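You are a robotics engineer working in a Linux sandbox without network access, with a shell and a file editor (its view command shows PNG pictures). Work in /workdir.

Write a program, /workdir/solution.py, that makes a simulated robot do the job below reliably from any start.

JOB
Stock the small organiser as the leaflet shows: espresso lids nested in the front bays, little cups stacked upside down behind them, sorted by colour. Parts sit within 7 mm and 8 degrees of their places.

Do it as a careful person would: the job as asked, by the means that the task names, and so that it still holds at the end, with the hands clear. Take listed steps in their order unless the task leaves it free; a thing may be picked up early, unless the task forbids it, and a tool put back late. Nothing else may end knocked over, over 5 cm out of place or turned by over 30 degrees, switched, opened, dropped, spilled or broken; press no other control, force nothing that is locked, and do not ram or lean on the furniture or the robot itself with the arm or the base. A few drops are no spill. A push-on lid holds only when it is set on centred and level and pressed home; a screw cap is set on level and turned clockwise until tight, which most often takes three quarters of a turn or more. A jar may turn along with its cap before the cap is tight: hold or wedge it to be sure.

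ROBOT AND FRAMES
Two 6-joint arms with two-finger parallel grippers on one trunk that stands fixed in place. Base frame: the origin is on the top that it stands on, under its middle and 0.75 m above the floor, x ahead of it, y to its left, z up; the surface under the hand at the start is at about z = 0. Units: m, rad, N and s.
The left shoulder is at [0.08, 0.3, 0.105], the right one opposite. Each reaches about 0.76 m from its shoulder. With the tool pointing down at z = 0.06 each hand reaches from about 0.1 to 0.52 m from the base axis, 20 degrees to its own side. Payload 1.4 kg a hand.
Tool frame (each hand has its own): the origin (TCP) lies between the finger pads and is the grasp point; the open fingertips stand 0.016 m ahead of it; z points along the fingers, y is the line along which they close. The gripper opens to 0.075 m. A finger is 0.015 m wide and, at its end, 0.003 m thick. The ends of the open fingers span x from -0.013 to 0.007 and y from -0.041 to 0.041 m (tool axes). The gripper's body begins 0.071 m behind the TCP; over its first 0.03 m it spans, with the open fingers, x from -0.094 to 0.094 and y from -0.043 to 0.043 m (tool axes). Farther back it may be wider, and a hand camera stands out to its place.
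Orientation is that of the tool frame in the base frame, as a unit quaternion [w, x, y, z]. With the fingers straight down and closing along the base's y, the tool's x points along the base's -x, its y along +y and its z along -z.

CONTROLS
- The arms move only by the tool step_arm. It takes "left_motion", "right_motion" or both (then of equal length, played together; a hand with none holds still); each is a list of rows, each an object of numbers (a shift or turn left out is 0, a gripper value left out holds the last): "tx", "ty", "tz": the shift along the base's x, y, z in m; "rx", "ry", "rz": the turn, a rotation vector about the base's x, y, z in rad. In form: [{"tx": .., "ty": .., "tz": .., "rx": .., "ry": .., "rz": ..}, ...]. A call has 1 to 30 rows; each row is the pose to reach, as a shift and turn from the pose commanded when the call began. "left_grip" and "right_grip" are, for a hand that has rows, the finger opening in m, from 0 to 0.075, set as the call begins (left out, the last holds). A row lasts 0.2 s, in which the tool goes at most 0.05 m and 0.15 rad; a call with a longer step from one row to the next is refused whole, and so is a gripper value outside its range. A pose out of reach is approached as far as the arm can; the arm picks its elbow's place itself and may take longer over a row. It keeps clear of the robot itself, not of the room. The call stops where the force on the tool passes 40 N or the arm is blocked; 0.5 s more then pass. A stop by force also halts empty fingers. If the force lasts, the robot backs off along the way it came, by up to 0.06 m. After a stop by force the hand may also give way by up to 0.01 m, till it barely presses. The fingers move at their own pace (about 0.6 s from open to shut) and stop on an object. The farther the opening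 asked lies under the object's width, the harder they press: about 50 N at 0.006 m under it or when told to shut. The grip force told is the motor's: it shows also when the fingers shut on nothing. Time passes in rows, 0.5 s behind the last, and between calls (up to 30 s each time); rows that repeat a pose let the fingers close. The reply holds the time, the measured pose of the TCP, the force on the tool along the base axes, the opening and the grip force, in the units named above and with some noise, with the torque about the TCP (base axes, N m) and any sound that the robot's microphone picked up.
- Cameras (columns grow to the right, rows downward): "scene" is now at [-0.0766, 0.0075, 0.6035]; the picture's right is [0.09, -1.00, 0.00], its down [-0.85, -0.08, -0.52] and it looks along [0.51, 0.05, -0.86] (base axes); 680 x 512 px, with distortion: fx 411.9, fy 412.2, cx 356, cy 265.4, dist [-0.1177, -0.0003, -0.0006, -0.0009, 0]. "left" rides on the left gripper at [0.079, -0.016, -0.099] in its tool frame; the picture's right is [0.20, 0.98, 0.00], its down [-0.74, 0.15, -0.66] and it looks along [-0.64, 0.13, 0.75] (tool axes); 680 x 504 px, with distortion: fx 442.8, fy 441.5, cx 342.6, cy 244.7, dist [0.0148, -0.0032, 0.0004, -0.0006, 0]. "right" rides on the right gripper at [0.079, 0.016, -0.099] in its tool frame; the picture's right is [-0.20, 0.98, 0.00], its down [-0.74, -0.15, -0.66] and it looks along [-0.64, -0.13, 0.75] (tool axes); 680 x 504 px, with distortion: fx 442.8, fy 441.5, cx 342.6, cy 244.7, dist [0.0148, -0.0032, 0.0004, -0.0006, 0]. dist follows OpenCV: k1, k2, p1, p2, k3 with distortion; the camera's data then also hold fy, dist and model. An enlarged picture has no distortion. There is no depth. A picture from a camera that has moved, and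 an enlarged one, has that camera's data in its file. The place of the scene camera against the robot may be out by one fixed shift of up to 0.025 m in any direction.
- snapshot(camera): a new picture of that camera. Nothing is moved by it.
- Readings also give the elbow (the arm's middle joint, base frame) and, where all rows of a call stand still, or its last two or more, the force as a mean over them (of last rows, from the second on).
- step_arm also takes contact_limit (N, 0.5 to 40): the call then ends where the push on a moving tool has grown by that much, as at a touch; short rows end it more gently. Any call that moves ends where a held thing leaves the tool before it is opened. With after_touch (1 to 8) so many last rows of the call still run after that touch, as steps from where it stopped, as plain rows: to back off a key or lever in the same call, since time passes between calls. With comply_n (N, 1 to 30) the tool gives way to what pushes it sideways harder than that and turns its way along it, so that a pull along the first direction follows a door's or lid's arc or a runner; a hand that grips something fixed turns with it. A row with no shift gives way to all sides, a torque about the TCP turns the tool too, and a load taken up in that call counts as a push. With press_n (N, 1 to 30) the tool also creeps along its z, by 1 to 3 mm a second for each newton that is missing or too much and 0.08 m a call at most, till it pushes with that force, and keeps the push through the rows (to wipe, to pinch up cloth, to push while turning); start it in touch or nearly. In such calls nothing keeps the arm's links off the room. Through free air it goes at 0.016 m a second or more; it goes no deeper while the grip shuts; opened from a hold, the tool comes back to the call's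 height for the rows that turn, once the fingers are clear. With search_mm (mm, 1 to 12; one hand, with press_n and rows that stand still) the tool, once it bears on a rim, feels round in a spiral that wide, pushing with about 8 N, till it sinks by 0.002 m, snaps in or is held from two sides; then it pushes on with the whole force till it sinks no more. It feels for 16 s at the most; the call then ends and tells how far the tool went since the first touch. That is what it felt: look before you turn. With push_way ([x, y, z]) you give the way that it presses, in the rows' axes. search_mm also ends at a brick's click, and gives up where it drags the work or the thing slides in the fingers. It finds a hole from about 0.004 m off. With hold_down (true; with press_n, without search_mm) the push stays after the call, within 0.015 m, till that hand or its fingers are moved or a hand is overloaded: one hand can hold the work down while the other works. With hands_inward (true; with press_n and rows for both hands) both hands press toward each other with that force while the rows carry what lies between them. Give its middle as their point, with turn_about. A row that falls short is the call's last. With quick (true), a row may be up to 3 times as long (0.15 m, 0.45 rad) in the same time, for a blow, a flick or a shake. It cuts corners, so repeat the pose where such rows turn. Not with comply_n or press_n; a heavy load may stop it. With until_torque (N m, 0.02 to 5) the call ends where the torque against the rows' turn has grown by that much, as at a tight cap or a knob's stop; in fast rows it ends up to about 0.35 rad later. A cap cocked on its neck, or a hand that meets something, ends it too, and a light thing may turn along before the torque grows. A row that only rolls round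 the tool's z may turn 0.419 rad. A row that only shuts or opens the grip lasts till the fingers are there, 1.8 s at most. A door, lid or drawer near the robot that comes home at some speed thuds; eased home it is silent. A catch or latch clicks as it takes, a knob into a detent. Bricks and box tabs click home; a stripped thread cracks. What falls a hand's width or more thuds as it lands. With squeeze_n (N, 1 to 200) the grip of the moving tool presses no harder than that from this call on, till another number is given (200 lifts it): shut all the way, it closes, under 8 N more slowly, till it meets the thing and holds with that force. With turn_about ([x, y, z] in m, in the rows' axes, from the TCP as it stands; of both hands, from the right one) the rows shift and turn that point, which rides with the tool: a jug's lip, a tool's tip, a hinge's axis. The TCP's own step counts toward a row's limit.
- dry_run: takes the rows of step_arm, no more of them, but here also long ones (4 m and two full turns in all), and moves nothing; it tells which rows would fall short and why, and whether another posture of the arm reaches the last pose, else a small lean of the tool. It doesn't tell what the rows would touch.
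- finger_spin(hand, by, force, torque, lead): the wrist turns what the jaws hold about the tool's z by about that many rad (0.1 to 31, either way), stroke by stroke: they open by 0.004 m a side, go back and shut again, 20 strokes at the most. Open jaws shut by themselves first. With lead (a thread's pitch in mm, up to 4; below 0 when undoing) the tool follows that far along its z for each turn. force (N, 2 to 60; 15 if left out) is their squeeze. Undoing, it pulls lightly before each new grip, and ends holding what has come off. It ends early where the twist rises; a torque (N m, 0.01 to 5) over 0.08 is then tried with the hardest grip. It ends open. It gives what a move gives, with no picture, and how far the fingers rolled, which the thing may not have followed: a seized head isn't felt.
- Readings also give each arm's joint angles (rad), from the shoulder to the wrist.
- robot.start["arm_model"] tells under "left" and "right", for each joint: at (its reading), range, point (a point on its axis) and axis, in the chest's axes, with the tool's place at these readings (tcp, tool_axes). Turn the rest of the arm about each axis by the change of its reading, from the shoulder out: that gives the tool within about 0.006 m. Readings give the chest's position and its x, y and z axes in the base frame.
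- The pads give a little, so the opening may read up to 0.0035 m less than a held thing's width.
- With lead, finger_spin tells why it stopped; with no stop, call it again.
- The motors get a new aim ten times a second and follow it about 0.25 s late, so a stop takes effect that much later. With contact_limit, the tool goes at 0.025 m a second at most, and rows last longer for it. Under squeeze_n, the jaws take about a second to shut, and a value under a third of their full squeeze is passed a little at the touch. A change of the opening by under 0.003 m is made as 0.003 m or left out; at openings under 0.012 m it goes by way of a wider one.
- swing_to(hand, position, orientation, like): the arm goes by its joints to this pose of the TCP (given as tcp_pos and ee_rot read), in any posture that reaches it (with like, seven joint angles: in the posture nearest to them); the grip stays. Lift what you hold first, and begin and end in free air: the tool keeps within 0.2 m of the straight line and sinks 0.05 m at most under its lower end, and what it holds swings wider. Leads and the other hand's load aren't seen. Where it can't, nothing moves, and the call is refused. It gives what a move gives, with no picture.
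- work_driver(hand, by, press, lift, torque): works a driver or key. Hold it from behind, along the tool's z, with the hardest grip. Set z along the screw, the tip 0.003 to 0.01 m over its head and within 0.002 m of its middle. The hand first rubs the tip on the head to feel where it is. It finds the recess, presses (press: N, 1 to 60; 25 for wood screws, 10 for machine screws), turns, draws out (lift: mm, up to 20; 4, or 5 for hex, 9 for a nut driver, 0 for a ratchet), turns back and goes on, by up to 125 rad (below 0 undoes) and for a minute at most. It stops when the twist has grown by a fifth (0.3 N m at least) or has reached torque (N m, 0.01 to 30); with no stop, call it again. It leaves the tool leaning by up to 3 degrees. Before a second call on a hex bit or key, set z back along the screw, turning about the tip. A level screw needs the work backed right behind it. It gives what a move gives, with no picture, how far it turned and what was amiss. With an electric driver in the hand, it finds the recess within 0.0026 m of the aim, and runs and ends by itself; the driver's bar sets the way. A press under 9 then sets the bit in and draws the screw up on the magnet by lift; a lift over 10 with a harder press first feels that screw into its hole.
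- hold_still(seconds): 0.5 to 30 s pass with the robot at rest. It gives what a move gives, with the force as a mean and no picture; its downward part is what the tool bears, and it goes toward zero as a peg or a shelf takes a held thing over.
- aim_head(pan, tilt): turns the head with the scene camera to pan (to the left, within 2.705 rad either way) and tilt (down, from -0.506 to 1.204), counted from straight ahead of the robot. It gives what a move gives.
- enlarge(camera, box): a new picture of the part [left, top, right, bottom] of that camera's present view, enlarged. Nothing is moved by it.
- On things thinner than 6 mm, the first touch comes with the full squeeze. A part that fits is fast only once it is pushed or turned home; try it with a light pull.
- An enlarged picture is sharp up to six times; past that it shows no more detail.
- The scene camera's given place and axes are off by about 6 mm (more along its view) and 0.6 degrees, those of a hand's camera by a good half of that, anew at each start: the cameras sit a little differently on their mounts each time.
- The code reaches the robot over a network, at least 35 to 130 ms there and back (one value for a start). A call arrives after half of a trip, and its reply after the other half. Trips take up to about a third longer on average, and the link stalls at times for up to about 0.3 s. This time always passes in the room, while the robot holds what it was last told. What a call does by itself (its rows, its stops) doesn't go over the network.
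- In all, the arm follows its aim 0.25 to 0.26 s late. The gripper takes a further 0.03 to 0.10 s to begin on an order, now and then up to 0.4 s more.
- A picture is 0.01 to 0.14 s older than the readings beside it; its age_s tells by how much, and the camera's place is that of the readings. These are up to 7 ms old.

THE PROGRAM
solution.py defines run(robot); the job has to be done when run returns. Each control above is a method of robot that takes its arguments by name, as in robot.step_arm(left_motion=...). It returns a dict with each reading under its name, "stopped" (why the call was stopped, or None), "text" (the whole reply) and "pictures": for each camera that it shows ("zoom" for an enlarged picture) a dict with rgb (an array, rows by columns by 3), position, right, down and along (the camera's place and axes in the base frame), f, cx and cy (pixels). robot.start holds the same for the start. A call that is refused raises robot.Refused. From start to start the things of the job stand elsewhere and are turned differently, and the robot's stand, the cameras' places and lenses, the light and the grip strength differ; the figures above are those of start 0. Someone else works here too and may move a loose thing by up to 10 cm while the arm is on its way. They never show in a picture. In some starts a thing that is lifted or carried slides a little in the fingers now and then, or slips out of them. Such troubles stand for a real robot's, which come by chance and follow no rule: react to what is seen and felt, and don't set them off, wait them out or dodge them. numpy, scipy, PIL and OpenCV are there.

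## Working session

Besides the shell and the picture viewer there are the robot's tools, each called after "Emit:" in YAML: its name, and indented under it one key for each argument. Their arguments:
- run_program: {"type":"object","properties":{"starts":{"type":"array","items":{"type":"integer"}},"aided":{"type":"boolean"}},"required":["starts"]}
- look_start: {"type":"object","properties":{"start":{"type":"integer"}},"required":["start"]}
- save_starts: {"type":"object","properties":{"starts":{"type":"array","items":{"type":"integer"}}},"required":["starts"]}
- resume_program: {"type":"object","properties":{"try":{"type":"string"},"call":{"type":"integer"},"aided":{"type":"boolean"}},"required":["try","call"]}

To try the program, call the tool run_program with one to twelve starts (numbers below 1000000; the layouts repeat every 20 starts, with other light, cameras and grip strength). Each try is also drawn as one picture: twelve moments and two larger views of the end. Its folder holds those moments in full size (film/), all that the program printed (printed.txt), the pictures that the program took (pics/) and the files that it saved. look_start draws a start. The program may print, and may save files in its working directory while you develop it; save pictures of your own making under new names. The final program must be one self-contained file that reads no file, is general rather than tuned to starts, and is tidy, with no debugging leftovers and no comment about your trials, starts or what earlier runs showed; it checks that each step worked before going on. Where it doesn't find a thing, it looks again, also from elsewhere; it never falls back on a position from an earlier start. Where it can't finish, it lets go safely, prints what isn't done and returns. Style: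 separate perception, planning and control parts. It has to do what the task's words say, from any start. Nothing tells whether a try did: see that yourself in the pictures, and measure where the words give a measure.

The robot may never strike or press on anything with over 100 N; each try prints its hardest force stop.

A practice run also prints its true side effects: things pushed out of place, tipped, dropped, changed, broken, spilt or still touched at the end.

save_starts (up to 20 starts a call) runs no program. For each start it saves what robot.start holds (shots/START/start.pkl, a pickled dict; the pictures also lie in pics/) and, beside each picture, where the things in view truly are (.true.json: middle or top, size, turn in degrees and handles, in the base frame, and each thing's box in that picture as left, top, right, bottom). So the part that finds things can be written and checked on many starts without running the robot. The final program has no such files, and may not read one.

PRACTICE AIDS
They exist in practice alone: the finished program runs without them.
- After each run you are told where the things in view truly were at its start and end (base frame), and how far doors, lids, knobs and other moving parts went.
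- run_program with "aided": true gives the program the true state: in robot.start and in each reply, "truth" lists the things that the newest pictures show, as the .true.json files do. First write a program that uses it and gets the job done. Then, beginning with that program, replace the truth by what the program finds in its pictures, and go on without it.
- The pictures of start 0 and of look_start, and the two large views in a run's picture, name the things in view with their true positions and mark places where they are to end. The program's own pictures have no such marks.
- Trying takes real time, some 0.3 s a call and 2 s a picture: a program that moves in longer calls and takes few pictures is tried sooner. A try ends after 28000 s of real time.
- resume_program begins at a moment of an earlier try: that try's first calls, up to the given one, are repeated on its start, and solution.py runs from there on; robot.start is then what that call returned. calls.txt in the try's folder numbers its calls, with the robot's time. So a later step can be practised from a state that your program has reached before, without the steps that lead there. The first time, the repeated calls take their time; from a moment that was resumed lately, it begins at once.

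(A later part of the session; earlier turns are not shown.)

Emit:
run_program:
  starts: [42,43,44,45,46,47,48,50,51,52]
  aided: true

```text
start 42: the program ran to its end; ended at 779 s after 502 calls; force stops 0; side effects: none; picture: runs/017_start42/film.png
truly, at the start (base frame, m): small organiser middle [0.332, -0.075, 0.033], turned -90.0 degrees; little paper cup middle [0.45, -0.237, 0.031], turned -112.0 degrees; little paper cup middle [0.437, 0.183, 0.031], turned -45.0 degrees; little paper cup middle [0.442, 0.087, 0.031], turned -65.0 degrees; little paper cup middle [0.451, -0.358, 0.031], turned -2.0 degrees; espresso lid middle [0.24, -0.245, 0.008], turned -48.0 degrees; espresso lid middle [0.334, -0.325, 0.008], turned 16.0 degrees; espresso lid middle [0.339, 0.183, 0.008], turned 116.0 degrees; espresso lid middle [0.247, 0.09, 0.008], turned -161.0 degrees; espresso lid middle [0.345, 0.089, 0.008], turned -130.0 degrees; espresso lid middle [0.222, 0.199, 0.008], turned -29.0 degrees; espresso lid middle [0.349, -0.238, 0.008], turned 36.0 degrees; cup lid middle [0.346, 0.287, 0.041], turned 120.0 degrees; cup lid middle [0.346, 0.287, 0.035], turned 30.0 degrees; paper cup middle [0.526, 0.287, 0.157], turned 157.0 degrees; paper cup middle [0.526, 0.287, 0.173], turned 112.0 degrees
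truly, at the end (base frame, m): small organiser middle [0.332, -0.075, 0.033], turned -90.0 degrees; little paper cup middle [0.369, -0.026, 0.059], turned -90.0 degrees; little paper cup middle [0.369, -0.026, 0.071], turned 90.0 degrees; little paper cup middle [0.367, -0.123, 0.071], turned 90.0 degrees; little paper cup middle [0.367, -0.123, 0.059], turned 90.0 degrees; espresso lid middle [0.293, -0.125, 0.019], turned -89.0 degrees; espresso lid middle [0.293, -0.125, 0.024], turned -90.0 degrees; espresso lid middle [0.293, -0.124, 0.029], turned -89.0 degrees; espresso lid middle [0.294, -0.125, 0.014], turned -90.0 degrees; espresso lid middle [0.295, -0.025, 0.019], turned -90.0 degrees; espresso lid middle [0.295, -0.025, 0.014], turned -90.0 degrees; espresso lid middle [0.295, -0.025, 0.024], turned -90.0 degrees; sponge middle [0.035, -0.57, 0.016]; teaspoon middle [0.155, -0.6, 0.007], turned -82.0 degrees; cup lid middle [0.265, -0.425, 0.009], turned 10.0 degrees; cup lid middle [0.265, -0.55, 0.009], turned -60.0 degrees
Trying again, because the white cup at (0.448, 0.186) is not there.
Trying again, because the left arm does not get to where it should.
Trying again, because the black lid at (0.349, 0.186) is not there.

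start 43: the program ran to its end; ended at 823 s after 511 calls; force stops 0; side effects: none; picture: runs/017_start43/film.png
truly, at the start (base frame, m): small organiser middle [0.332, 0.025, 0.033], turned -90.0 degrees; little paper cup middle [0.447, -0.138, 0.031], turned -115.0 degrees; little paper cup middle [0.437, 0.283, 0.031], turned -45.0 degrees; little paper cup middle [0.445, 0.182, 0.031], turned -69.0 degrees; little paper cup middle [0.45, -0.261, 0.031], turned -2.0 degrees; espresso lid middle [0.223, -0.168, 0.008], turned -36.0 degrees; espresso lid middle [0.327, -0.231, 0.008], turned 26.0 degrees; espresso lid middle [0.339, 0.283, 0.008], turned 116.0 degrees; espresso lid middle [0.247, 0.19, 0.008], turned -161.0 degrees; espresso lid middle [0.345, 0.189, 0.008], turned -130.0 degrees; espresso lid middle [0.244, 0.285, 0.008], turned -47.0 degrees; espresso lid middle [0.349, -0.138, 0.008], turned 36.0 degrees; cup lid middle [0.346, 0.387, 0.041], turned 120.0 degrees; cup lid middle [0.346, 0.387, 0.035], turned 30.0 degrees; paper cup middle [0.39, -0.42, 0.065], turned -70.0 degrees; paper cup middle [0.526, 0.388, 0.157], turned 157.0 degrees
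truly, at the end (base frame, m): small organiser middle [0.332, 0.025, 0.033], turned -90.0 degrees; little paper cup middle [0.368, 0.077, 0.059], turned 90.0 degrees; little paper cup middle [0.368, 0.077, 0.071], turned 90.0 degrees; little paper cup middle [0.367, -0.024, 0.059], turned -90.0 degrees; little paper cup middle [0.367, -0.024, 0.071], turned 90.0 degrees; espresso lid middle [0.293, -0.024, 0.02], turned -90.0 degrees; espresso lid middle [0.293, -0.025, 0.025], turned -89.0 degrees; espresso lid middle [0.293, -0.026, 0.029], turned -89.0 degrees; espresso lid middle [0.294, -0.023, 0.014], turned -90.0 degrees; espresso lid middle [0.293, 0.075, 0.019], turned -90.0 degrees; espresso lid middle [0.293, 0.075, 0.014], turned -91.0 degrees; espresso lid middle [0.293, 0.075, 0.024], turned -90.0 degrees; teaspoon middle [0.155, -0.5, 0.007], turned -82.0 degrees; sponge middle [0.035, -0.47, 0.016]; mug middle [0.235, -0.595, 0.048], turned -110.0 degrees; cup lid middle [0.265, -0.45, 0.009], turned -60.0 degrees
Trying again, because the white cup at (0.450, -0.146) is not there.
Trying again, because something is in the right hand's way.
Trying again, because the black lid at (0.340, 0.275) is not there.

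start 44: the program ran to its end; ended at 658 s after 433 calls; force stops 0; side effects: none; picture: runs/017_start44/film.png
truly, at the start (base frame, m): small organiser middle [0.358, -0.075, 0.033], turned -91.0 degrees; little paper cup middle [0.447, -0.238, 0.031], turned -115.0 degrees; little paper cup middle [0.437, 0.183, 0.031], turned -45.0 degrees; little paper cup middle [0.442, 0.087, 0.031], turned -65.0 degrees; little paper cup middle [0.432, -0.364, 0.031], turned 21.0 degrees; espresso lid middle [0.237, -0.27, 0.008], turned -42.0 degrees; espresso lid middle [0.332, -0.33, 0.008], turned 33.0 degrees; espresso lid middle [0.339, 0.183, 0.008], turned 116.0 degrees; espresso lid middle [0.247, 0.09, 0.008], turned -161.0 degrees; espresso lid middle [0.345, 0.089, 0.008], turned -130.0 degrees; espresso lid middle [0.233, 0.186, 0.008], turned -42.0 degrees; espresso lid middle [0.349, -0.238, 0.008], turned 36.0 degrees; cup lid middle [0.346, 0.287, 0.041], turned 120.0 degrees; cup lid middle [0.346, 0.287, 0.035], turned 30.0 degrees; paper cup middle [0.526, 0.287, 0.157], turned 157.0 degrees; paper cup middle [0.526, 0.287, 0.173], turned 112.0 degrees
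truly, at the end (base frame, m): small organiser middle [0.27, -0.081, 0.033], turned -92.0 degrees; little paper cup middle [0.309, -0.036, 0.059], turned -92.0 degrees; little paper cup middle [0.309, -0.036, 0.071], turned 88.0 degrees; little paper cup middle [0.305, -0.13, 0.071], turned -92.0 degrees; little paper cup middle [0.305, -0.13, 0.059], turned 87.0 degrees; espresso lid middle [0.231, -0.128, 0.014], turned -104.0 degrees; espresso lid middle [0.231, -0.129, 0.024], turned -93.0 degrees; espresso lid middle [0.23, -0.129, 0.029], turned -91.0 degrees; espresso lid middle [0.23, -0.128, 0.019], turned -92.0 degrees; espresso lid middle [0.233, -0.03, 0.014], turned -91.0 degrees; espresso lid middle [0.233, -0.03, 0.027], turned -93.0 degrees; espresso lid middle [0.231, -0.03, 0.02], turned -89.0 degrees; sponge middle [0.035, -0.57, 0.016]; teaspoon middle [0.155, -0.6, 0.007], turned -82.0 degrees; cup lid middle [0.265, -0.55, 0.009], turned -60.0 degrees; cup lid middle [0.265, -0.425, 0.009], turned 10.0 degrees
Trying again, because the organiser is not where it was.

start 45: the program ran to its end; ended at 817 s after 471 calls; force stops 0; side effects: none; picture: runs/017_start45/film.png
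truly, at the start (base frame, m): small organiser middle [0.332, 0.025, 0.033], turned -90.0 degrees; little paper cup middle [0.447, -0.138, 0.031], turned -115.0 degrees; little paper cup middle [0.437, 0.283, 0.031], turned -45.0 degrees; little paper cup middle [0.442, 0.187, 0.031], turned -65.0 degrees; little paper cup middle [0.483, -0.247, 0.031], turned -21.0 degrees; espresso lid middle [0.249, -0.143, 0.008], turned -67.0 degrees; espresso lid middle [0.381, -0.241, 0.008], turned 37.0 degrees; espresso lid middle [0.339, 0.283, 0.008], turned 116.0 degrees; espresso lid middle [0.247, 0.19, 0.008], turned -161.0 degrees; espresso lid middle [0.345, 0.189, 0.008], turned -130.0 degrees; espresso lid middle [0.235, 0.296, 0.008], turned -42.0 degrees; espresso lid middle [0.349, -0.138, 0.008], turned 36.0 degrees; cup lid middle [0.346, 0.387, 0.041], turned 120.0 degrees; cup lid middle [0.346, 0.387, 0.035], turned 30.0 degrees; paper cup middle [0.39, -0.42, 0.065], turned -70.0 degrees; paper cup middle [0.526, 0.388, 0.157], turned 157.0 degrees
truly, at the end (base frame, m): small organiser middle [0.332, 0.024, 0.033], turned -90.0 degrees; little paper cup middle [0.368, 0.075, 0.059], turned -90.0 degrees; little paper cup middle [0.368, 0.075, 0.071], turned -90.0 degrees; little paper cup middle [0.367, -0.025, 0.059], turned -90.0 degrees; little paper cup middle [0.367, -0.025, 0.071], turned 90.0 degrees; espresso lid middle [0.292, -0.025, 0.014], turned -88.0 degrees; espresso lid middle [0.292, -0.025, 0.019], turned -89.0 degrees; espresso lid middle [0.292, -0.024, 0.024], turned -89.0 degrees; espresso lid middle [0.293, -0.024, 0.029], turned -89.0 degrees; espresso lid middle [0.294, 0.074, 0.019], turned -89.0 degrees; espresso lid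 middle [0.294, 0.074, 0.014], turned -90.0 degrees; espresso lid middle [0.294, 0.074, 0.024], turned -89.0 degrees; teaspoon middle [0.155, -0.5, 0.007], turned -82.0 degrees; sponge middle [0.035, -0.47, 0.016]; mug middle [0.235, -0.595, 0.048], turned -110.0 degrees; cup lid middle [0.265, -0.45, 0.009], turned -60.0 degrees
Trying again, because the black lid at (0.237, 0.179) is not there.
Trying again, because the left arm does not get to where it should.
Trying again, because the left arm does not get to where it should.

start 46: the program ran to its end; ended at 780 s after 495 calls; force stops 0; side effects: none; picture: runs/017_start46/film.png
truly, at the start (base frame, m): small organiser middle [0.282, -0.075, 0.033], turned -90.0 degrees; little paper cup middle [0.397, -0.238, 0.031], turned -115.0 degrees; little paper cup middle [0.387, 0.183, 0.031], turned -45.0 degrees; little paper cup middle [0.392, 0.087, 0.031], turned -65.0 degrees; little paper cup middle [0.436, -0.346, 0.031], turned 5.0 degrees; espresso lid middle [0.174, -0.273, 0.008], turned -44.0 degrees; espresso lid middle [0.335, -0.345, 0.008], turned 27.0 degrees; espresso lid middle [0.289, 0.183, 0.008], turned 116.0 degrees; espresso lid middle [0.197, 0.09, 0.008], turned -161.0 degrees; espresso lid middle [0.295, 0.089, 0.008], turned -130.0 degrees; espresso lid middle [0.193, 0.191, 0.008], turned -49.0 degrees; espresso lid middle [0.299, -0.238, 0.008], turned 36.0 degrees; cup lid middle [0.296, 0.287, 0.041], turned 120.0 degrees; cup lid middle [0.296, 0.287, 0.035], turned 30.0 degrees; cup organiser middle [0.385, 0.358, 0.068], turned -90.0 degrees; paper cup middle [0.476, 0.287, 0.157], turned 157.0 degrees
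truly, at the end (base frame, m): small organiser middle [0.282, -0.075, 0.033], turned -90.0 degrees; little paper cup middle [0.317, -0.024, 0.059], turned -90.0 degrees; little paper cup middle [0.317, -0.025, 0.071], turned -90.0 degrees; little paper cup middle [0.321, -0.125, 0.071], turned 90.0 degrees; little paper cup middle [0.321, -0.125, 0.059], turned 90.0 degrees; espresso lid middle [0.242, -0.125, 0.029], turned -89.0 degrees; espresso lid middle [0.243, -0.125, 0.019], turned -89.0 degrees; espresso lid middle [0.242, -0.125, 0.024], turned -89.0 degrees; espresso lid middle [0.242, -0.125, 0.014], turned -89.0 degrees; espresso lid middle [0.243, -0.026, 0.019], turned -90.0 degrees; espresso lid middle [0.243, -0.026, 0.014], turned -89.0 degrees; espresso lid middle [0.242, -0.026, 0.024], turned -89.0 degrees; cup lid middle [0.215, -0.425, 0.009], turned 10.0 degrees; cup lid middle [0.215, -0.55, 0.009], turned -60.0 degrees; teaspoon middle [0.105, -0.6, 0.007], turned -82.0 degrees; sponge middle [-0.015, -0.57, 0.016]
Trying again, because the left arm does not get to where it should.

start 47: the program ran to its end; ended at 829 s after 503 calls; force stops 0; side effects: none; picture: runs/017_start47/film.png
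truly, at the start (base frame, m): small organiser middle [0.332, 0.025, 0.033], turned -90.0 degrees; little paper cup middle [0.447, -0.138, 0.031], turned -115.0 degrees; little paper cup middle [0.437, 0.283, 0.031], turned -45.0 degrees; little paper cup middle [0.442, 0.187, 0.031], turned -65.0 degrees; little paper cup middle [0.466, -0.232, 0.031], turned 14.0 degrees; espresso lid middle [0.237, -0.137, 0.008], turned -64.0 degrees; espresso lid middle [0.359, -0.27, 0.008], turned 18.0 degrees; espresso lid middle [0.339, 0.283, 0.008], turned 116.0 degrees; espresso lid middle [0.247, 0.19, 0.008], turned -161.0 degrees; espresso lid middle [0.345, 0.189, 0.008], turned -130.0 degrees; espresso lid middle [0.235, 0.296, 0.008], turned -59.0 degrees; espresso lid middle [0.349, -0.138, 0.008], turned 36.0 degrees; cup lid middle [0.346, 0.387, 0.041], turned 120.0 degrees; cup lid middle [0.346, 0.387, 0.035], turned 30.0 degrees; paper cup middle [0.39, -0.42, 0.065], turned -70.0 degrees; paper cup middle [0.526, 0.388, 0.157], turned 157.0 degrees
truly, at the end (base frame, m): small organiser middle [0.332, 0.025, 0.033], turned -90.0 degrees; little paper cup middle [0.369, 0.074, 0.059], turned -90.0 degrees; little paper cup middle [0.369, 0.074, 0.071], turned -90.0 degrees; little paper cup middle [0.368, -0.025, 0.059], turned -91.0 degrees; little paper cup middle [0.368, -0.025, 0.071], turned 89.0 degrees; espresso lid middle [0.293, -0.024, 0.014], turned -90.0 degrees; espresso lid middle [0.293, -0.024, 0.019], turned -90.0 degrees; espresso lid middle [0.294, -0.024, 0.029], turned -91.0 degrees; espresso lid middle [0.293, -0.024, 0.024], turned -90.0 degrees; espresso lid middle [0.293, 0.074, 0.014], turned -90.0 degrees; espresso lid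 middle [0.293, 0.074, 0.024], turned -90.0 degrees; espresso lid middle [0.293, 0.074, 0.019], turned -90.0 degrees; sponge middle [0.035, -0.47, 0.016]; teaspoon middle [0.155, -0.5, 0.007], turned -82.0 degrees; mug middle [0.235, -0.595, 0.048], turned -110.0 degrees; cup lid middle [0.265, -0.45, 0.009], turned -60.0 degrees
Trying again, because the left arm does not get to where it should.
Trying again, because the left arm does not get to where it should.

start 48: the program ran to its end; ended at 765 s after 468 calls; force stops 0; side effects: none; picture: runs/017_start48/film.png
truly, at the start (base frame, m): small organiser middle [0.282, 0.025, 0.033], turned -90.0 degrees; little paper cup middle [0.403, -0.143, 0.031], turned -106.0 degrees; little paper cup middle [0.387, 0.283, 0.031], turned -45.0 degrees; little paper cup middle [0.392, 0.187, 0.031], turned -65.0 degrees; little paper cup middle [0.393, -0.245, 0.031], turned -12.0 degrees; espresso lid middle [0.199, -0.139, 0.008], turned -50.0 degrees; espresso lid middle [0.282, -0.23, 0.008], turned 33.0 degrees; espresso lid middle [0.289, 0.283, 0.008], turned 116.0 degrees; espresso lid middle [0.183, 0.191, 0.008], turned -164.0 degrees; espresso lid middle [0.295, 0.189, 0.008], turned -130.0 degrees; espresso lid middle [0.173, 0.297, 0.008], turned -50.0 degrees; espresso lid middle [0.299, -0.138, 0.008], turned 36.0 degrees; paper cup middle [0.34, -0.42, 0.065], turned -70.0 degrees; paper cup middle [0.476, 0.387, 0.157], turned 157.0 degrees; paper cup middle [0.476, 0.387, 0.173], turned 112.0 degrees; cup lid middle [0.296, 0.387, 0.041], turned 120.0 degrees
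truly, at the end (base frame, m): small organiser middle [0.282, 0.025, 0.033], turned -90.0 degrees; little paper cup middle [0.318, 0.075, 0.059], turned -91.0 degrees; little paper cup middle [0.318, 0.075, 0.071], turned -91.0 degrees; little paper cup middle [0.316, -0.026, 0.059], turned -90.0 degrees; little paper cup middle [0.316, -0.026, 0.071], turned 90.0 degrees; espresso lid middle [0.243, -0.025, 0.019], turned -89.0 degrees; espresso lid middle [0.244, -0.024, 0.024], turned -90.0 degrees; espresso lid middle [0.244, -0.024, 0.029], turned -90.0 degrees; espresso lid middle [0.243, -0.024, 0.014], turned -89.0 degrees; espresso lid middle [0.244, 0.076, 0.019], turned -91.0 degrees; espresso lid middle [0.243, 0.075, 0.024], turned -90.0 degrees; espresso lid middle [0.244, 0.075, 0.014], turned -90.0 degrees; teaspoon middle [0.105, -0.5, 0.007], turned -82.0 degrees; cup lid middle [0.215, -0.45, 0.009], turned -60.0 degrees; mug middle [0.185, -0.595, 0.048], turned -110.0 degrees; sponge middle [-0.015, -0.47, 0.016]
Trying again, because the white lid at (0.330, -0.260) is not there.

start 50: the program ran to its end; ended at 732 s after 466 calls; force stops 0; side effects: none; picture: runs/017_start50/film.png
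truly, at the start (base frame, m): small organiser middle [0.332, -0.025, 0.033], turned -90.0 degrees; little paper cup middle [0.447, -0.188, 0.031], turned -115.0 degrees; little paper cup middle [0.437, 0.233, 0.031], turned -45.0 degrees; little paper cup middle [0.442, 0.137, 0.031], turned -65.0 degrees; little paper cup middle [0.495, -0.297, 0.031], turned 6.0 degrees; espresso lid middle [0.243, -0.219, 0.008], turned -18.0 degrees; espresso lid middle [0.395, -0.305, 0.008], turned 28.0 degrees; espresso lid middle [0.339, 0.233, 0.008], turned 116.0 degrees; espresso lid middle [0.247, 0.14, 0.008], turned -161.0 degrees; espresso lid middle [0.345, 0.139, 0.008], turned -130.0 degrees; espresso lid middle [0.244, 0.235, 0.008], turned -47.0 degrees; espresso lid middle [0.349, -0.188, 0.008], turned 36.0 degrees; cup lid middle [0.346, 0.337, 0.041], turned 120.0 degrees; cup lid middle [0.346, 0.337, 0.035], turned 30.0 degrees; cup lid middle [0.265, -0.375, 0.009], turned 10.0 degrees; paper cup middle [0.39, -0.47, 0.065], turned -70.0 degrees
truly, at the end (base frame, m): small organiser middle [0.332, -0.025, 0.033], turned -90.0 degrees; little paper cup middle [0.369, 0.026, 0.059], turned -89.0 degrees; little paper cup middle [0.369, 0.026, 0.071], turned -89.0 degrees; little paper cup middle [0.368, -0.073, 0.071], turned -90.0 degrees; little paper cup middle [0.368, -0.073, 0.059], turned 90.0 degrees; espresso lid middle [0.292, -0.073, 0.019], turned -90.0 degrees; espresso lid middle [0.292, -0.073, 0.024], turned -90.0 degrees; espresso lid middle [0.292, -0.072, 0.029], turned -90.0 degrees; espresso lid middle [0.292, -0.073, 0.014], turned -90.0 degrees; espresso lid middle [0.292, 0.024, 0.019], turned -91.0 degrees; espresso lid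 middle [0.293, 0.024, 0.014], turned -91.0 degrees; espresso lid middle [0.292, 0.024, 0.024], turned -94.0 degrees; sponge middle [0.035, -0.52, 0.016]; teaspoon middle [0.155, -0.55, 0.007], turned -82.0 degrees; cup lid middle [0.265, -0.5, 0.009], turned -60.0 degrees; mug middle [0.235, -0.645, 0.048], turned -110.0 degrees
Trying again, because the brown cup at (0.430, 0.141) is not there.
Trying again, because the brown cup at (0.452, 0.087) is turned otherwise than it seemed.

start 51: the program ran to its end; ended at 706 s after 456 calls; force stops 0; side effects: none; picture: runs/017_start51/film.png
truly, at the start (base frame, m): small organiser middle [0.332, 0.025, 0.033], turned -90.0 degrees; little paper cup middle [0.447, -0.138, 0.031], turned -115.0 degrees; little paper cup middle [0.437, 0.283, 0.031], turned -45.0 degrees; little paper cup middle [0.439, 0.181, 0.031], turned -83.0 degrees; little paper cup middle [0.45, -0.237, 0.031], turned 16.0 degrees; espresso lid middle [0.239, -0.187, 0.008], turned -49.0 degrees; espresso lid middle [0.332, -0.23, 0.008], turned 33.0 degrees; espresso lid middle [0.339, 0.283, 0.008], turned 116.0 degrees; espresso lid middle [0.247, 0.19, 0.008], turned -161.0 degrees; espresso lid middle [0.345, 0.189, 0.008], turned -130.0 degrees; espresso lid middle [0.23, 0.286, 0.008], turned -63.0 degrees; espresso lid middle [0.349, -0.138, 0.008], turned 36.0 degrees; cup lid middle [0.346, 0.387, 0.041], turned 120.0 degrees; cup lid middle [0.346, 0.387, 0.035], turned 30.0 degrees; paper cup middle [0.39, -0.42, 0.065], turned -70.0 degrees; paper cup middle [0.526, 0.387, 0.157], turned 157.0 degrees
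truly, at the end (base frame, m): small organiser middle [0.332, 0.025, 0.033], turned -90.0 degrees; little paper cup middle [0.368, 0.074, 0.059], turned -89.0 degrees; little paper cup middle [0.368, 0.074, 0.071], turned -89.0 degrees; little paper cup middle [0.368, -0.025, 0.059], turned -90.0 degrees; little paper cup middle [0.367, -0.025, 0.071], turned 90.0 degrees; espresso lid middle [0.294, -0.024, 0.024], turned -90.0 degrees; espresso lid middle [0.294, -0.024, 0.019], turned -90.0 degrees; espresso lid middle [0.295, -0.024, 0.029], turned -89.0 degrees; espresso lid middle [0.294, -0.024, 0.014], turned -90.0 degrees; espresso lid middle [0.294, 0.074, 0.019], turned -92.0 degrees; espresso lid middle [0.294, 0.074, 0.014], turned -90.0 degrees; espresso lid middle [0.294, 0.074, 0.024], turned -89.0 degrees; teaspoon middle [0.155, -0.5, 0.007], turned -82.0 degrees; sponge middle [0.035, -0.47, 0.016]; mug middle [0.235, -0.595, 0.048], turned -110.0 degrees; cup lid middle [0.265, -0.45, 0.009], turned -60.0 degrees

start 52: the program ran to its end; ended at 822 s after 496 calls; force stops 0; side effects: none; picture: runs/017_start52/film.png
truly, at the start (base frame, m): small organiser middle [0.324, 0.025, 0.033], turned -89.0 degrees; little paper cup middle [0.448, -0.143, 0.031], turned -117.0 degrees; little paper cup middle [0.437, 0.283, 0.031], turned -45.0 degrees; little paper cup middle [0.442, 0.187, 0.031], turned -65.0 degrees; little paper cup middle [0.531, -0.254, 0.031], turned 141.0 degrees; espresso lid middle [0.227, -0.168, 0.008], turned -34.0 degrees; espresso lid middle [0.34, -0.23, 0.008], turned 16.0 degrees; espresso lid middle [0.339, 0.283, 0.008], turned 116.0 degrees; espresso lid middle [0.247, 0.19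, 0.008], turned -161.0 degrees; espresso lid middle [0.345, 0.189, 0.008], turned -130.0 degrees; espresso lid middle [0.223, 0.297, 0.008], turned -60.0 degrees; espresso lid middle [0.34, -0.138, 0.008], turned 36.0 degrees; cup lid middle [0.346, 0.387, 0.041], turned 120.0 degrees; cup lid middle [0.346, 0.387, 0.035], turned 30.0 degrees; paper cup middle [0.39, -0.42, 0.065], turned -70.0 degrees; paper cup middle [0.526, 0.388, 0.157], turned 157.0 degrees
truly, at the end (base frame, m): small organiser middle [0.323, 0.025, 0.033], turned -89.0 degrees; little paper cup middle [0.359, 0.074, 0.059], turned -88.0 degrees; little paper cup middle [0.359, 0.074, 0.071], turned 92.0 degrees; little paper cup middle [0.36, -0.027, 0.059], turned -89.0 degrees; little paper cup middle [0.36, -0.027, 0.071], turned -89.0 degrees; espresso lid middle [0.287, -0.026, 0.026], turned -88.0 degrees; espresso lid middle [0.288, -0.026, 0.02], turned -88.0 degrees; espresso lid middle [0.286, -0.026, 0.031], turned -88.0 degrees; espresso lid middle [0.287, -0.025, 0.014], turned -88.0 degrees; espresso lid middle [0.283, 0.074, 0.024], turned -90.0 degrees; espresso lid middle [0.283, 0.074, 0.019], turned -89.0 degrees; espresso lid middle [0.283, 0.073, 0.014], turned -89.0 degrees; teaspoon middle [0.155, -0.5, 0.007], turned -82.0 degrees; sponge middle [0.035, -0.47, 0.016]; mug middle [0.235, -0.595, 0.048], turned -110.0 degrees; cup lid middle [0.265, -0.45, 0.009], turned -60.0 degrees
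Trying again, because the left arm does not get to where it should.
```

```bash
cd /workdir; grep -n 'MOVE\|BAY s\|insp\|TRUE lid\|!!\|open\|held\|locate\|down' runs/017_start44/dev.txt | grep -v 'cups' | awk 'NR>120' | cut -c1-150 | sed -n 1,90p
```

```text
188:223 t353 locate s0.72 v1.00 [-0.5  1.3  0.8 -0.4  0.3 -0. ] {'again': True}
190:224 t354 down [ 0.4  1.2 -9.5 -0.   0.   0.3] gap 75.0/0.0 Fz 0.1
191:225 t356 down [-0.8  0.2 -1.9 -0.   0.   0.1] gap 74.9/0.0 Fz 4.6
193:229 t358 held s0.71 v0.83 [ 1.  -0.2  1.  -1.1  2.  -0.1] gap 64.3/20.6 Fz -0.7 mark 0
194:231 t364 held s0.79 v0.83 [-0.2 -0.   0.2 -0.4 -0.4 -1.2] gap 64.3/20.4 Fz 0.9 mark -1
195:232 t365 down [  0.3   1.4 -20.2   0.3   0.3   0. ] gap 64.3/20.1 Fz 0.9
196:233 t366 down [-0.2 -0.5 -7.2 -0.1  0.3 -0.4] gap 64.3/20.0 Fz 1.0
197:234 t367 down [-0.3  0.  -1.2  0.  -0.1 -0.1] gap 64.3/20.1 Fz 1.8
198:235 t368 open [-2.2  0.4 -2.1  0.1  0.3 -0.2] gap 74.9/0.0 Fz 2.5
199:240 t376 insp s0.72 v1.00 [-0.1 -0.1 -0.1  0.  -0.   0. ]
202:240 t376 BAY s0.71 v1.00 [-0.3  1.5 -0.1 -0.5  2.6  0. ] mark 1 {'bay': 'black lids'}
208:      TRUE lid [1.  0.2] z 6 yaw -12 tilt 0 
209:      TRUE lid [1.  0.2] z 11 yaw 1 tilt 0
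210:240 t376 MOVE black lid at (0.130, 0.040) right lean 17 yaw 100 -> -3 BAY cost 2.6
211:243 t385 locate s0.81 v1.00 [-1.5  0.9 -0.3 -0.1  0.1  0. ] {'again': False}
213:245 t387 locate s0.76 v1.00 [ 0.4 -1.   1.  -0.2  0.3  0. ] {'again': True}
215:246 t388 down [ -0.3  -3.8 -10.9  -0.6   0.1  -0.2] gap 75.0/0.0 Fz -0.2
216:247 t389 down [-0.1 -0.4 -1.6 -0.   0.   0. ] gap 74.9/0.1 Fz 4.8
218:251 t392 held s0.76 v0.86 [-0.3 -0.7  0.8 -0.  -0.  -0. ] gap 64.4/20.1 Fz -1.0 mark None
219:253 t397 held s0.71 v0.86 [-1.  -0.  -0.1 -0.8  1.7 -2. ] gap 64.4/19.7 Fz -1.0 mark -2
220:253 t397 locate s0.68 v0.35 [-0.2 -0.9  0.5  0.3 -0.   0.3] {'again': False}
221:256 t400 held s0.69 v0.86 [ 0.   0.   0.   0.  -0.1  1. ] gap 64.4/19.6 Fz 0.7 mark 1
222:256 t400 locate s0.74 v0.21 [-0.  -0.6  0.   0.4  0.  -0. ] {'again': True}
223:257 t401 down [ -0.    0.1 -20.7  -0.2  -0.3  -0.2] gap 64.4/19.6 Fz 0.2
224:258 t402 down [ 0.7 -0.6 -7.8  0.1  0.2 -0.1] gap 64.4/19.4 Fz 0.5
225:259 t403 down [-1.2  0.8  0.2 -0.1  0.3  0.4] gap 64.4/19.4 Fz 0.5
226:260 t404 open [-0.6  0.7  0.8 -0.1 -0.   0.4] gap 68.4/0.2 Fz -1.2
227:266 t412 insp s0.73 v1.00 [-0.1 -0.1 -0.1  0.  -0.   0. ]
230:266 t412 BAY s0.77 v1.00 [-0.4  0.4 -0.1 -0.5  2.7  0. ] mark -1 {'bay': 'black lids'}
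236:      TRUE lid [1.  0.2] z 6 yaw -12 tilt 0 
237:      TRUE lid [ 1.  -0.8] z 16 yaw -1 tilt 0 
238:      TRUE lid [1.  0.2] z 11 yaw 0 tilt 0
239:266 t412 MOVE black lid at (0.347, 0.194) left lean -0 yaw -80 -> 15 [250. 100.] cost 9.4
240:269 t422 locate s0.68 v1.00 [ 1.1 -3.4 -6.1 -0.7  1.8  0. ] {'again': False}
242:272 t424 locate s0.55 v1.00 [-0.9  0.2  2.8  0.1 -0.1  0. ] {'again': True}
244:273 t426 down [  0.2   2.  -10.7   0.2   0.2   0.1] gap 75.0/0.0 Fz 0.6
245:274 t427 down [ 0.6  1.2 -3.3  0.3  0.3  0. ] gap 74.9/0.0 Fz 3.8
246:275 t427 down+ [ 0.2  0.1 -3.   0.   0.1 -0.3] gap 74.8/0.0 Fz 5.3
248:279 t430 held s0.61 v0.84 [ 0.1  4.   3.4  0.1  3.4 -5.8] gap 64.0/19.2 Fz -0.4 mark -6
249:281 t434 held s0.82 v0.83 [ 0.4 -0.  -0.4  3.   1.3  5.3] gap 64.0/19.4 Fz 0.4 mark 5
250:282 t436 down [-1.4 -0.1 -7.4 -0.4  0.2 -0.3] gap 64.0/19.8 Fz 0.6
251:283 t437 down [ 1.5 -0.6 -0.9  0.1  0.  -0.3] gap 64.0/19.6 Fz 0.4
252:284 t438 open [ 1.8 -1.  -0.5  0.1 -0.1  0.2] gap 75.0/0.0 Fz -0.8
253:289 t446 insp s0.73 v1.00 [-0.1 -0.1 -0.1  0.  -0.   0. ]
256:289 t446 BAY s0.75 v1.00 [-0.4  0.5 -0.1 -0.4  2.6  0. ] mark -1 {'bay': 'black lids'}
262:      TRUE lid [1.  0.2] z 6 yaw -12 tilt 0 
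263:      TRUE lid [ 1.  -0.8] z 16 yaw -1 tilt 0 
264:      TRUE lid [1.  0.2] z 11 yaw 0 tilt 0
265:289 t446 MOVE black lid at (0.250, 0.100) left lean 17 yaw -65 -> -8 BAY cost 3.2
266:291 t453 locate s0.76 v1.00 [-1.7 -1.2 -0.2  0.1  1.2  0. ] {'again': False}
268:293 t454 locate s0.73 v1.00 [-0.8 -0.2  0.2  0.5  0.6 -0. ] {'again': True}
270:294 t455 down [-1.5  2.4 -9.6  0.1  0.1  0.4] gap 75.0/0.1 Fz 1.2
271:295 t456 down [ 0.6  0.1 -0.9  0.   0.2  0.1] gap 75.0/0.0 Fz 1.4
273:299 t459 held s0.64 v0.87 [-0.1  0.1 -0.3  1.   0.9 -1. ] gap 64.3/18.6 Fz -0.7 mark -1
274:301 t463 held s0.79 v0.87 [-0.3 -0.3  0.  -0.5 -0.  -1.2] gap 64.2/21.7 Fz 1.6 mark -1
275:301 t463 locate s0.79 v0.46 [-0.6 -0.2  0.3 -0.1 -0.2 -0. ] {'again': False}
276:303 t465 held s0.72 v0.86 [ 0.2  0.  -0.2  0.  -0.2 -0.1] gap 64.3/21.7 Fz 0.7 mark 0
277:303 t465 locate s0.76 v0.28 [ 1.2  0.6 -0.3 -0.1 -0.1  0. ] {'again': True}
278:304 t466 down [  1.6  -1.  -15.8  -0.4   0.1   0.3] gap 64.3/21.8 Fz 0.3
279:305 t466 down [ -1.6  -0.6 -10.1  -0.    0.   -0.1] gap 64.3/21.6 Fz 0.5
280:306 t468 down [-0.9 -0.8 -0.5  0.1  0.  -0. ] gap 64.3/21.3 Fz 0.3
281:307 t468 open [-0.9 -0.6  0.3  0.1  0.  -0. ] gap 68.3/0.1 Fz 0.2
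282:313 t477 insp s0.73 v1.00 [-0.1 -0.1 -0.1  0.  -0.   0. ]
285:313 t477 BAY s0.79 v1.00 [-0.9  0.8 -0.1 -0.4  2.7  0. ] mark 1 {'bay': 'black lids'}
291:      TRUE lid [1.  0.2] z 6 yaw -12 tilt 0 
292:      TRUE lid [ 1.  -0.8] z 16 yaw -1 tilt 0 
293:      TRUE lid [ 1.  -0.8] z 21 yaw 1 tilt 0 
294:      TRUE lid [1.  0.2] z 11 yaw 0 tilt 0
295:313 t477 MOVE white lid at (0.352, 0.100) left lean 24 yaw -41 -> -3 BAY cost 8.1
296:315 t488 locate s0.64 v1.00 [1.2 0.6 0.1 0.3 1.3 0.1] {'again': False}
298:318 t490 locate s0.64 v1.00 [-0.6 -1.4 -0.   0.2  1.4  0. ] {'again': True}
300:319 t492 down [-1.1  1.8 -9.2  0.1  0.2  0.2] gap 75.0/0.1 Fz 0.8
301:320 t493 down [ 0.7  0.3 -1.7  0.2  0.1  0.1] gap 75.0/0.1 Fz 3.2
303:324 t496 held s0.79 v0.88 [-0.2  0.6  0.  -0.5  0.9  0. ] gap 64.4/19.6 Fz -0.4 mark None
304:326 t500 held s0.93 v0.86 [-0.9  0.3  1.   1.3 -0.8  1. ] gap 64.4/19.4 Fz 1.2 mark 1
305:326 t500 locate s0.81 v0.32 [-1.   0.1  0.9 -0.3  0.3 -0.1] {'again': False}
306:328 t502 held s0.93 v0.86 [ 0.   0.  -0.  -0.1 -0.  -0. ] gap 64.4/20.6 Fz 0.7 mark 0
307:328 t502 locate s0.86 v0.20 [ 1.   1.  -0.2 -0.2 -0.   0. ] {'again': True}
308:329 t503 down [ -0.2   0.7 -19.8  -0.   -0.1  -0.2] gap 64.4/19.9 Fz 0.5
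309:330 t504 down [-1.3 -0.4 -7.6  0.1 -0.2  0. ] gap 64.4/19.5 Fz -0.5
310:331 t505 down [ 0.2 -1.1 -0.5 -0.3 -0.2  0.2] gap 64.4/19.3 Fz 0.0
311:332 t506 open [ 0.1  1.1 -0.9  0.2  0.   0.2] gap 68.4/0.0 Fz -0.2
312:338 t514 insp s0.72 v1.00 [-0.3  0.2 -0.1  0.  -0.  -0.2]
315:338 t514 BAY s0.78 v1.00 [-0.8  0.8 -0.1 -0.5  2.6  0. ] mark 1 {'bay': 'black lids'}
316:338 t514 BAY s0.79 v1.00 [-0.4 -1.   0.4  0.  -1.7  0. ] mark -1 {'bay': 'white lids'}
322:      TRUE lid [1.  0.2] z 6 yaw -12 tilt 0 
323:      TRUE lid [1.  0.2] z 16 yaw -1 tilt 0 
324:      TRUE lid [1.  0.2] z 21 yaw 1 tilt 0 
325:      TRUE lid [1.  0.2] z 11 yaw 0 tilt 0 
326:      TRUE lid [ 0.6 -0.8] z 6 yaw -1 tilt 0
```

```bash
cd /workdir; for f in runs/017*/dev.txt; do echo == $f; grep -B6 '!!' $f | grep -v TRUE | cut -c1-170; done | head -170
```

```text
== runs/017_start42/dev.txt
54 t96 survey org [342.8 -72. ] 0.1 loose 10 all True 
54 t96 MOVE white cup at (0.448, 0.186) left lean -0 yaw -84 -> -75 [150.   0.] cost 6.5
57 t108 locate s0.56 v1.00 [-2.4  2.5 -3.9  0.1 -0.1 -0. ] {'again': False}
57 t108 mark mark None
61 t111 locate s0.40 v1.00 [-2.2 -0.5 -1.5 -0.2 -0.4  0. ] {'again': True}
61 t111 !! Trying again, because the white cup at (0.448, 0.186) is not there.
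--
165 t265 held s0.72 v0.78 [ 0.4 -0.3 -0.4 -0.   0.1  0.3] gap 48.2/1.8 Fz 0.9 mark 1
165 t265 locate s0.80 v0.28 [-1.1 -4.4  3.  -0.4  0.  -0.4] {'again': False}
166 t268 STOP gap 48.2/1.8 Fz -0.1 {'stop': None}
167 t268 STOP gap 48.2/2.3 Fz -0.1 {'stop': None}
168 t269 STOP gap 48.2/1.9 Fz 0.5 {'stop': None}
169 t270 STOP gap 48.2/1.9 Fz -0.4 {'stop': None}
169 t270 !! Trying again, because the left arm does not get to where it should.
--
339 t529 MOVE black lid at (0.349, 0.186) left lean -0 yaw -99 -> -45 [150.   0.] cost 8.7
342 t541 locate s0.50 v1.00 [ 0.  -3.9 -3.2  0.7  0.8 -0. ] {'again': False}
342 t541 mark mark 1
345 t543 locate s0.42 v1.00 [-0.7  0.8  1.7  0.3  0.4  0. ] {'again': True}
345 t543 !! Trying again, because the black lid at (0.349, 0.186) is not there.
== runs/017_start43/dev.txt
29 t60 locate s0.73 v0.69 [-4.4 31.2 11.7  3.4 -1.7  1.2] {'again': False}
31 t64 locate s0.68 v0.86 [ 1.4  0.1 -0.3  0.1  0.2 -0.2] {'again': False}
33 t69 survey org [333.3  16.8] 0.1 loose 11 all True
34 t69 survey org [333.3  16.8] 0.1 loose 11 all True
34 t69 MOVE white cup at (0.450, -0.146) right lean 17 yaw -0 -> 25 BAY cost 1.3
37 t80 locate s0.19 v1.00 [-12.2 -14.8  -3.   -0.8   0.2  -0.1] {'again': False}
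37 t80 !! Trying again, because the white cup at (0.450, -0.146) is not there.
--
56 t113 held s0.60 v0.76 [-0.6  0.5  0.6  0.8 -0.2  0.7] gap 48.3/1.8 Fz 1.2 mark -2
56 t113 locate s0.72 v0.36 [-1.2  5.2  1.9  0.3  0.5  0.1] {'again': False}
57 t116 STOP gap 48.3/1.5 Fz -2.1 {'stop': None}
61 t118 held s0.65 v0.77 [ 0.5 -0.7 -0.2 -0.3 -0.1 -3.3] gap 48.3/1.8 Fz -2.1 mark -2
61 t118 locate s0.90 v0.23 [-0.7 -0.2  2.  -0.1  0.1  0.1] {'again': True}
62 t120 down [ 10.9  15.9 -20.5   3.6  -2.8   0.4] gap 48.3/1.7 Fz 0.0
62 t120 !! Trying again, because something is in the right hand's way.
--
332 t540 MOVE black lid at (0.340, 0.275) left lean -0 yaw -99 -> -45 [150.   0.] cost 7.8
335 t551 locate s0.53 v1.00 [-0.6 -3.  -3.9  0.   0.9 -0. ] {'again': False}
335 t551 mark mark 1
337 t553 locate s0.45 v1.00 [ 1.3  0.6  2.   0.  -0.1  0. ] {'again': True}
337 t553 !! Trying again, because the black lid at (0.340, 0.275) is not there.
== runs/017_start44/dev.txt
0 t0 mount s0.84 v1.00 [ 4.4  1.9 -2.2 -0.1  0.1  0.1]
2 t6 mount s0.77 v1.00 [-0.2 -0.  -0.3  0.5 -0.  -0.4]
11 t13 survey org [363.1 -63.9] -2.0 loose 11 all True
14 t29 locate s0.31 v0.70 [-25.1 -19.8 -55.   -1.5   2.4  -1.8] {'again': False}
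14 t29 !! Trying again, because the organiser is not where it was.
== runs/017_start45/dev.txt
191 t338 MOVE black lid at (0.237, 0.179) left lean 17 yaw -71 -> -0 BAY cost 6.9
193 t350 locate s0.76 v1.00 [-15.8   2.8  -3.1   0.6   0.2  -0.1] {'again': False}
193 t350 mark mark 0
195 t352 locate s0.09 v1.00 [-1.6 -3.5  2.8  0.   0.1 -0. ] {'again': True}
195 t352 !! Trying again, because the black lid at (0.237, 0.179) is not there.
--
302 t542 locate s0.82 v1.00 [ 2.3  4.1 -1.5  0.2  0.7 -0. ] {'again': False}
302 t542 mark mark 0
303 t543 STOP gap 75.0/0.1 Fz 0.7 {'stop': None}
304 t544 STOP gap 75.0/0.1 Fz 0.4 {'stop': None}
305 t545 STOP gap 75.0/0.1 Fz 0.1 {'stop': None}
306 t546 STOP gap 75.0/0.1 Fz 0.4 {'stop': None}
306 t546 !! Trying again, because the left arm does not get to where it should.
--
313 t568 locate s0.83 v1.00 [ 2.   4.1 -0.6  0.2  1.2 -0.1] {'again': False}
313 t568 mark mark 1
314 t570 STOP gap 75.0/0.0 Fz 0.7 {'stop': None}
315 t570 STOP gap 75.0/0.1 Fz 0.0 {'stop': None}
316 t571 STOP gap 75.0/0.0 Fz 0.1 {'stop': None}
317 t572 STOP gap 75.0/0.1 Fz -1.2 {'stop': None}
317 t572 !! Trying again, because the left arm does not get to where it should.
== runs/017_start46/dev.txt
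150 t236 held s0.86 v0.79 [-0.2 -0.   0.5 -0.3 -0.1 -0.3] gap 47.1/2.2 Fz -1.4 mark 1
150 t236 locate s0.68 v0.28 [-1.5 -1.2  1.6  0.1  0.1  0. ] {'again': False}
151 t238 STOP gap 47.1/2.1 Fz -0.6 {'stop': None}
152 t239 STOP gap 47.1/2.1 Fz -0.8 {'stop': None}
153 t240 STOP gap 47.1/1.4 Fz -1.3 {'stop': None}
154 t241 STOP gap 47.1/1.4 Fz -0.9 {'stop': None}
154 t241 !! Trying again, because the left arm does not get to where it should.
== runs/017_start47/dev.txt
421 t687 grip [-0.1 -1.  -1.  -0.5  0.2  0.7] gap 63.9/14.9 Fz 2.7
423 t688 held s0.76 v0.88 [-0.1  1.7  0.7  3.3 -0.2 -2.6] gap 63.9/14.9 Fz -0.5 mark -3
424 t693 STOP gap 63.9/14.9 Fz -0.2 {'stop': None}
425 t694 STOP gap 63.9/14.9 Fz -0.2 {'stop': None}
426 t695 STOP gap 63.9/15.0 Fz 0.5 {'stop': None}
427 t696 STOP gap 63.9/15.3 Fz -0.5 {'stop': None}
427 t696 !! Trying again, because the left arm does not get to where it should.
--
432 t704 MOVE white lid at (0.243, 0.285) left lean -30 yaw -51 -> 165 [130.  80.] cost 24.3
434 t717 STOP gap 63.9/14.7 Fz 0.5 {'stop': None}
435 t718 STOP gap 63.9/14.7 Fz 0.0 {'stop': None}
436 t719 STOP gap 63.9/14.7 Fz 0.9 {'stop': None}
437 t720 STOP gap 63.9/15.3 Fz 0.9 {'stop': None}
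437 t720 !! Trying again, because the left arm does not get to where it should.
== runs/017_start48/dev.txt
341 t558 MOVE white lid at (0.330, -0.260) right lean 17 yaw -20 -> 1 BAY cost 6.1
344 t570 locate s0.45 v1.00 [ 0.9 -0.  -1.9 -0.3  0.4  0. ] {'again': False}
344 t570 !! Trying again, because the white lid at (0.330, -0.260) is not there.
== runs/017_start50/dev.txt
136 t221 survey org [321.9 -22. ] 0.5 loose 8 all True 
136 t221 MOVE brown cup at (0.430, 0.141) left lean 17 yaw -21 -> -45 BAY cost 1.0
139 t231 locate s0.19 v1.00 [-9.1 18.9  0.8  1.7 -0.3  0.1] {'again': False}
139 t231 !! Trying again, because the brown cup at (0.430, 0.141) is not there.
--
144 t237 MOVE brown cup at (0.452, 0.087) left lean 17 yaw -35 -> -35 BAY cost 1.5
147 t251 locate s0.77 v1.00 [ 1.8 -2.2 -2.8  0.6  1.3  0.1] {'again': False}
147 t251 mark mark 26
147 t251 !! Trying again, because the brown cup at (0.452, 0.087) is turned otherwise than it seemed.
== runs/017_start51/dev.txt
== runs/017_start52/dev.txt
402 t672 grip [-1.7  0.7 -0.6 -0.1  0.3 -0.2] gap 63.7/21.8 Fz 2.5
404 t674 held s0.82 v0.85 [ 0.9 -1.8  1.2  0.1  0.1 -0. ] gap 63.7/21.9 Fz -0.6 mark 0
405 t678 STOP gap 63.7/22.2 Fz 0.0 {'stop': None}
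406 t679 STOP gap 63.7/22.4 Fz -0.1 {'stop': None}
407 t680 STOP gap 63.7/21.5 Fz -0.3 {'stop': None}
408 t680 STOP gap 63.7/21.7 Fz -0.5 {'stop': None}
408 t680 !! Trying again, because the left arm does not get to where it should.
```

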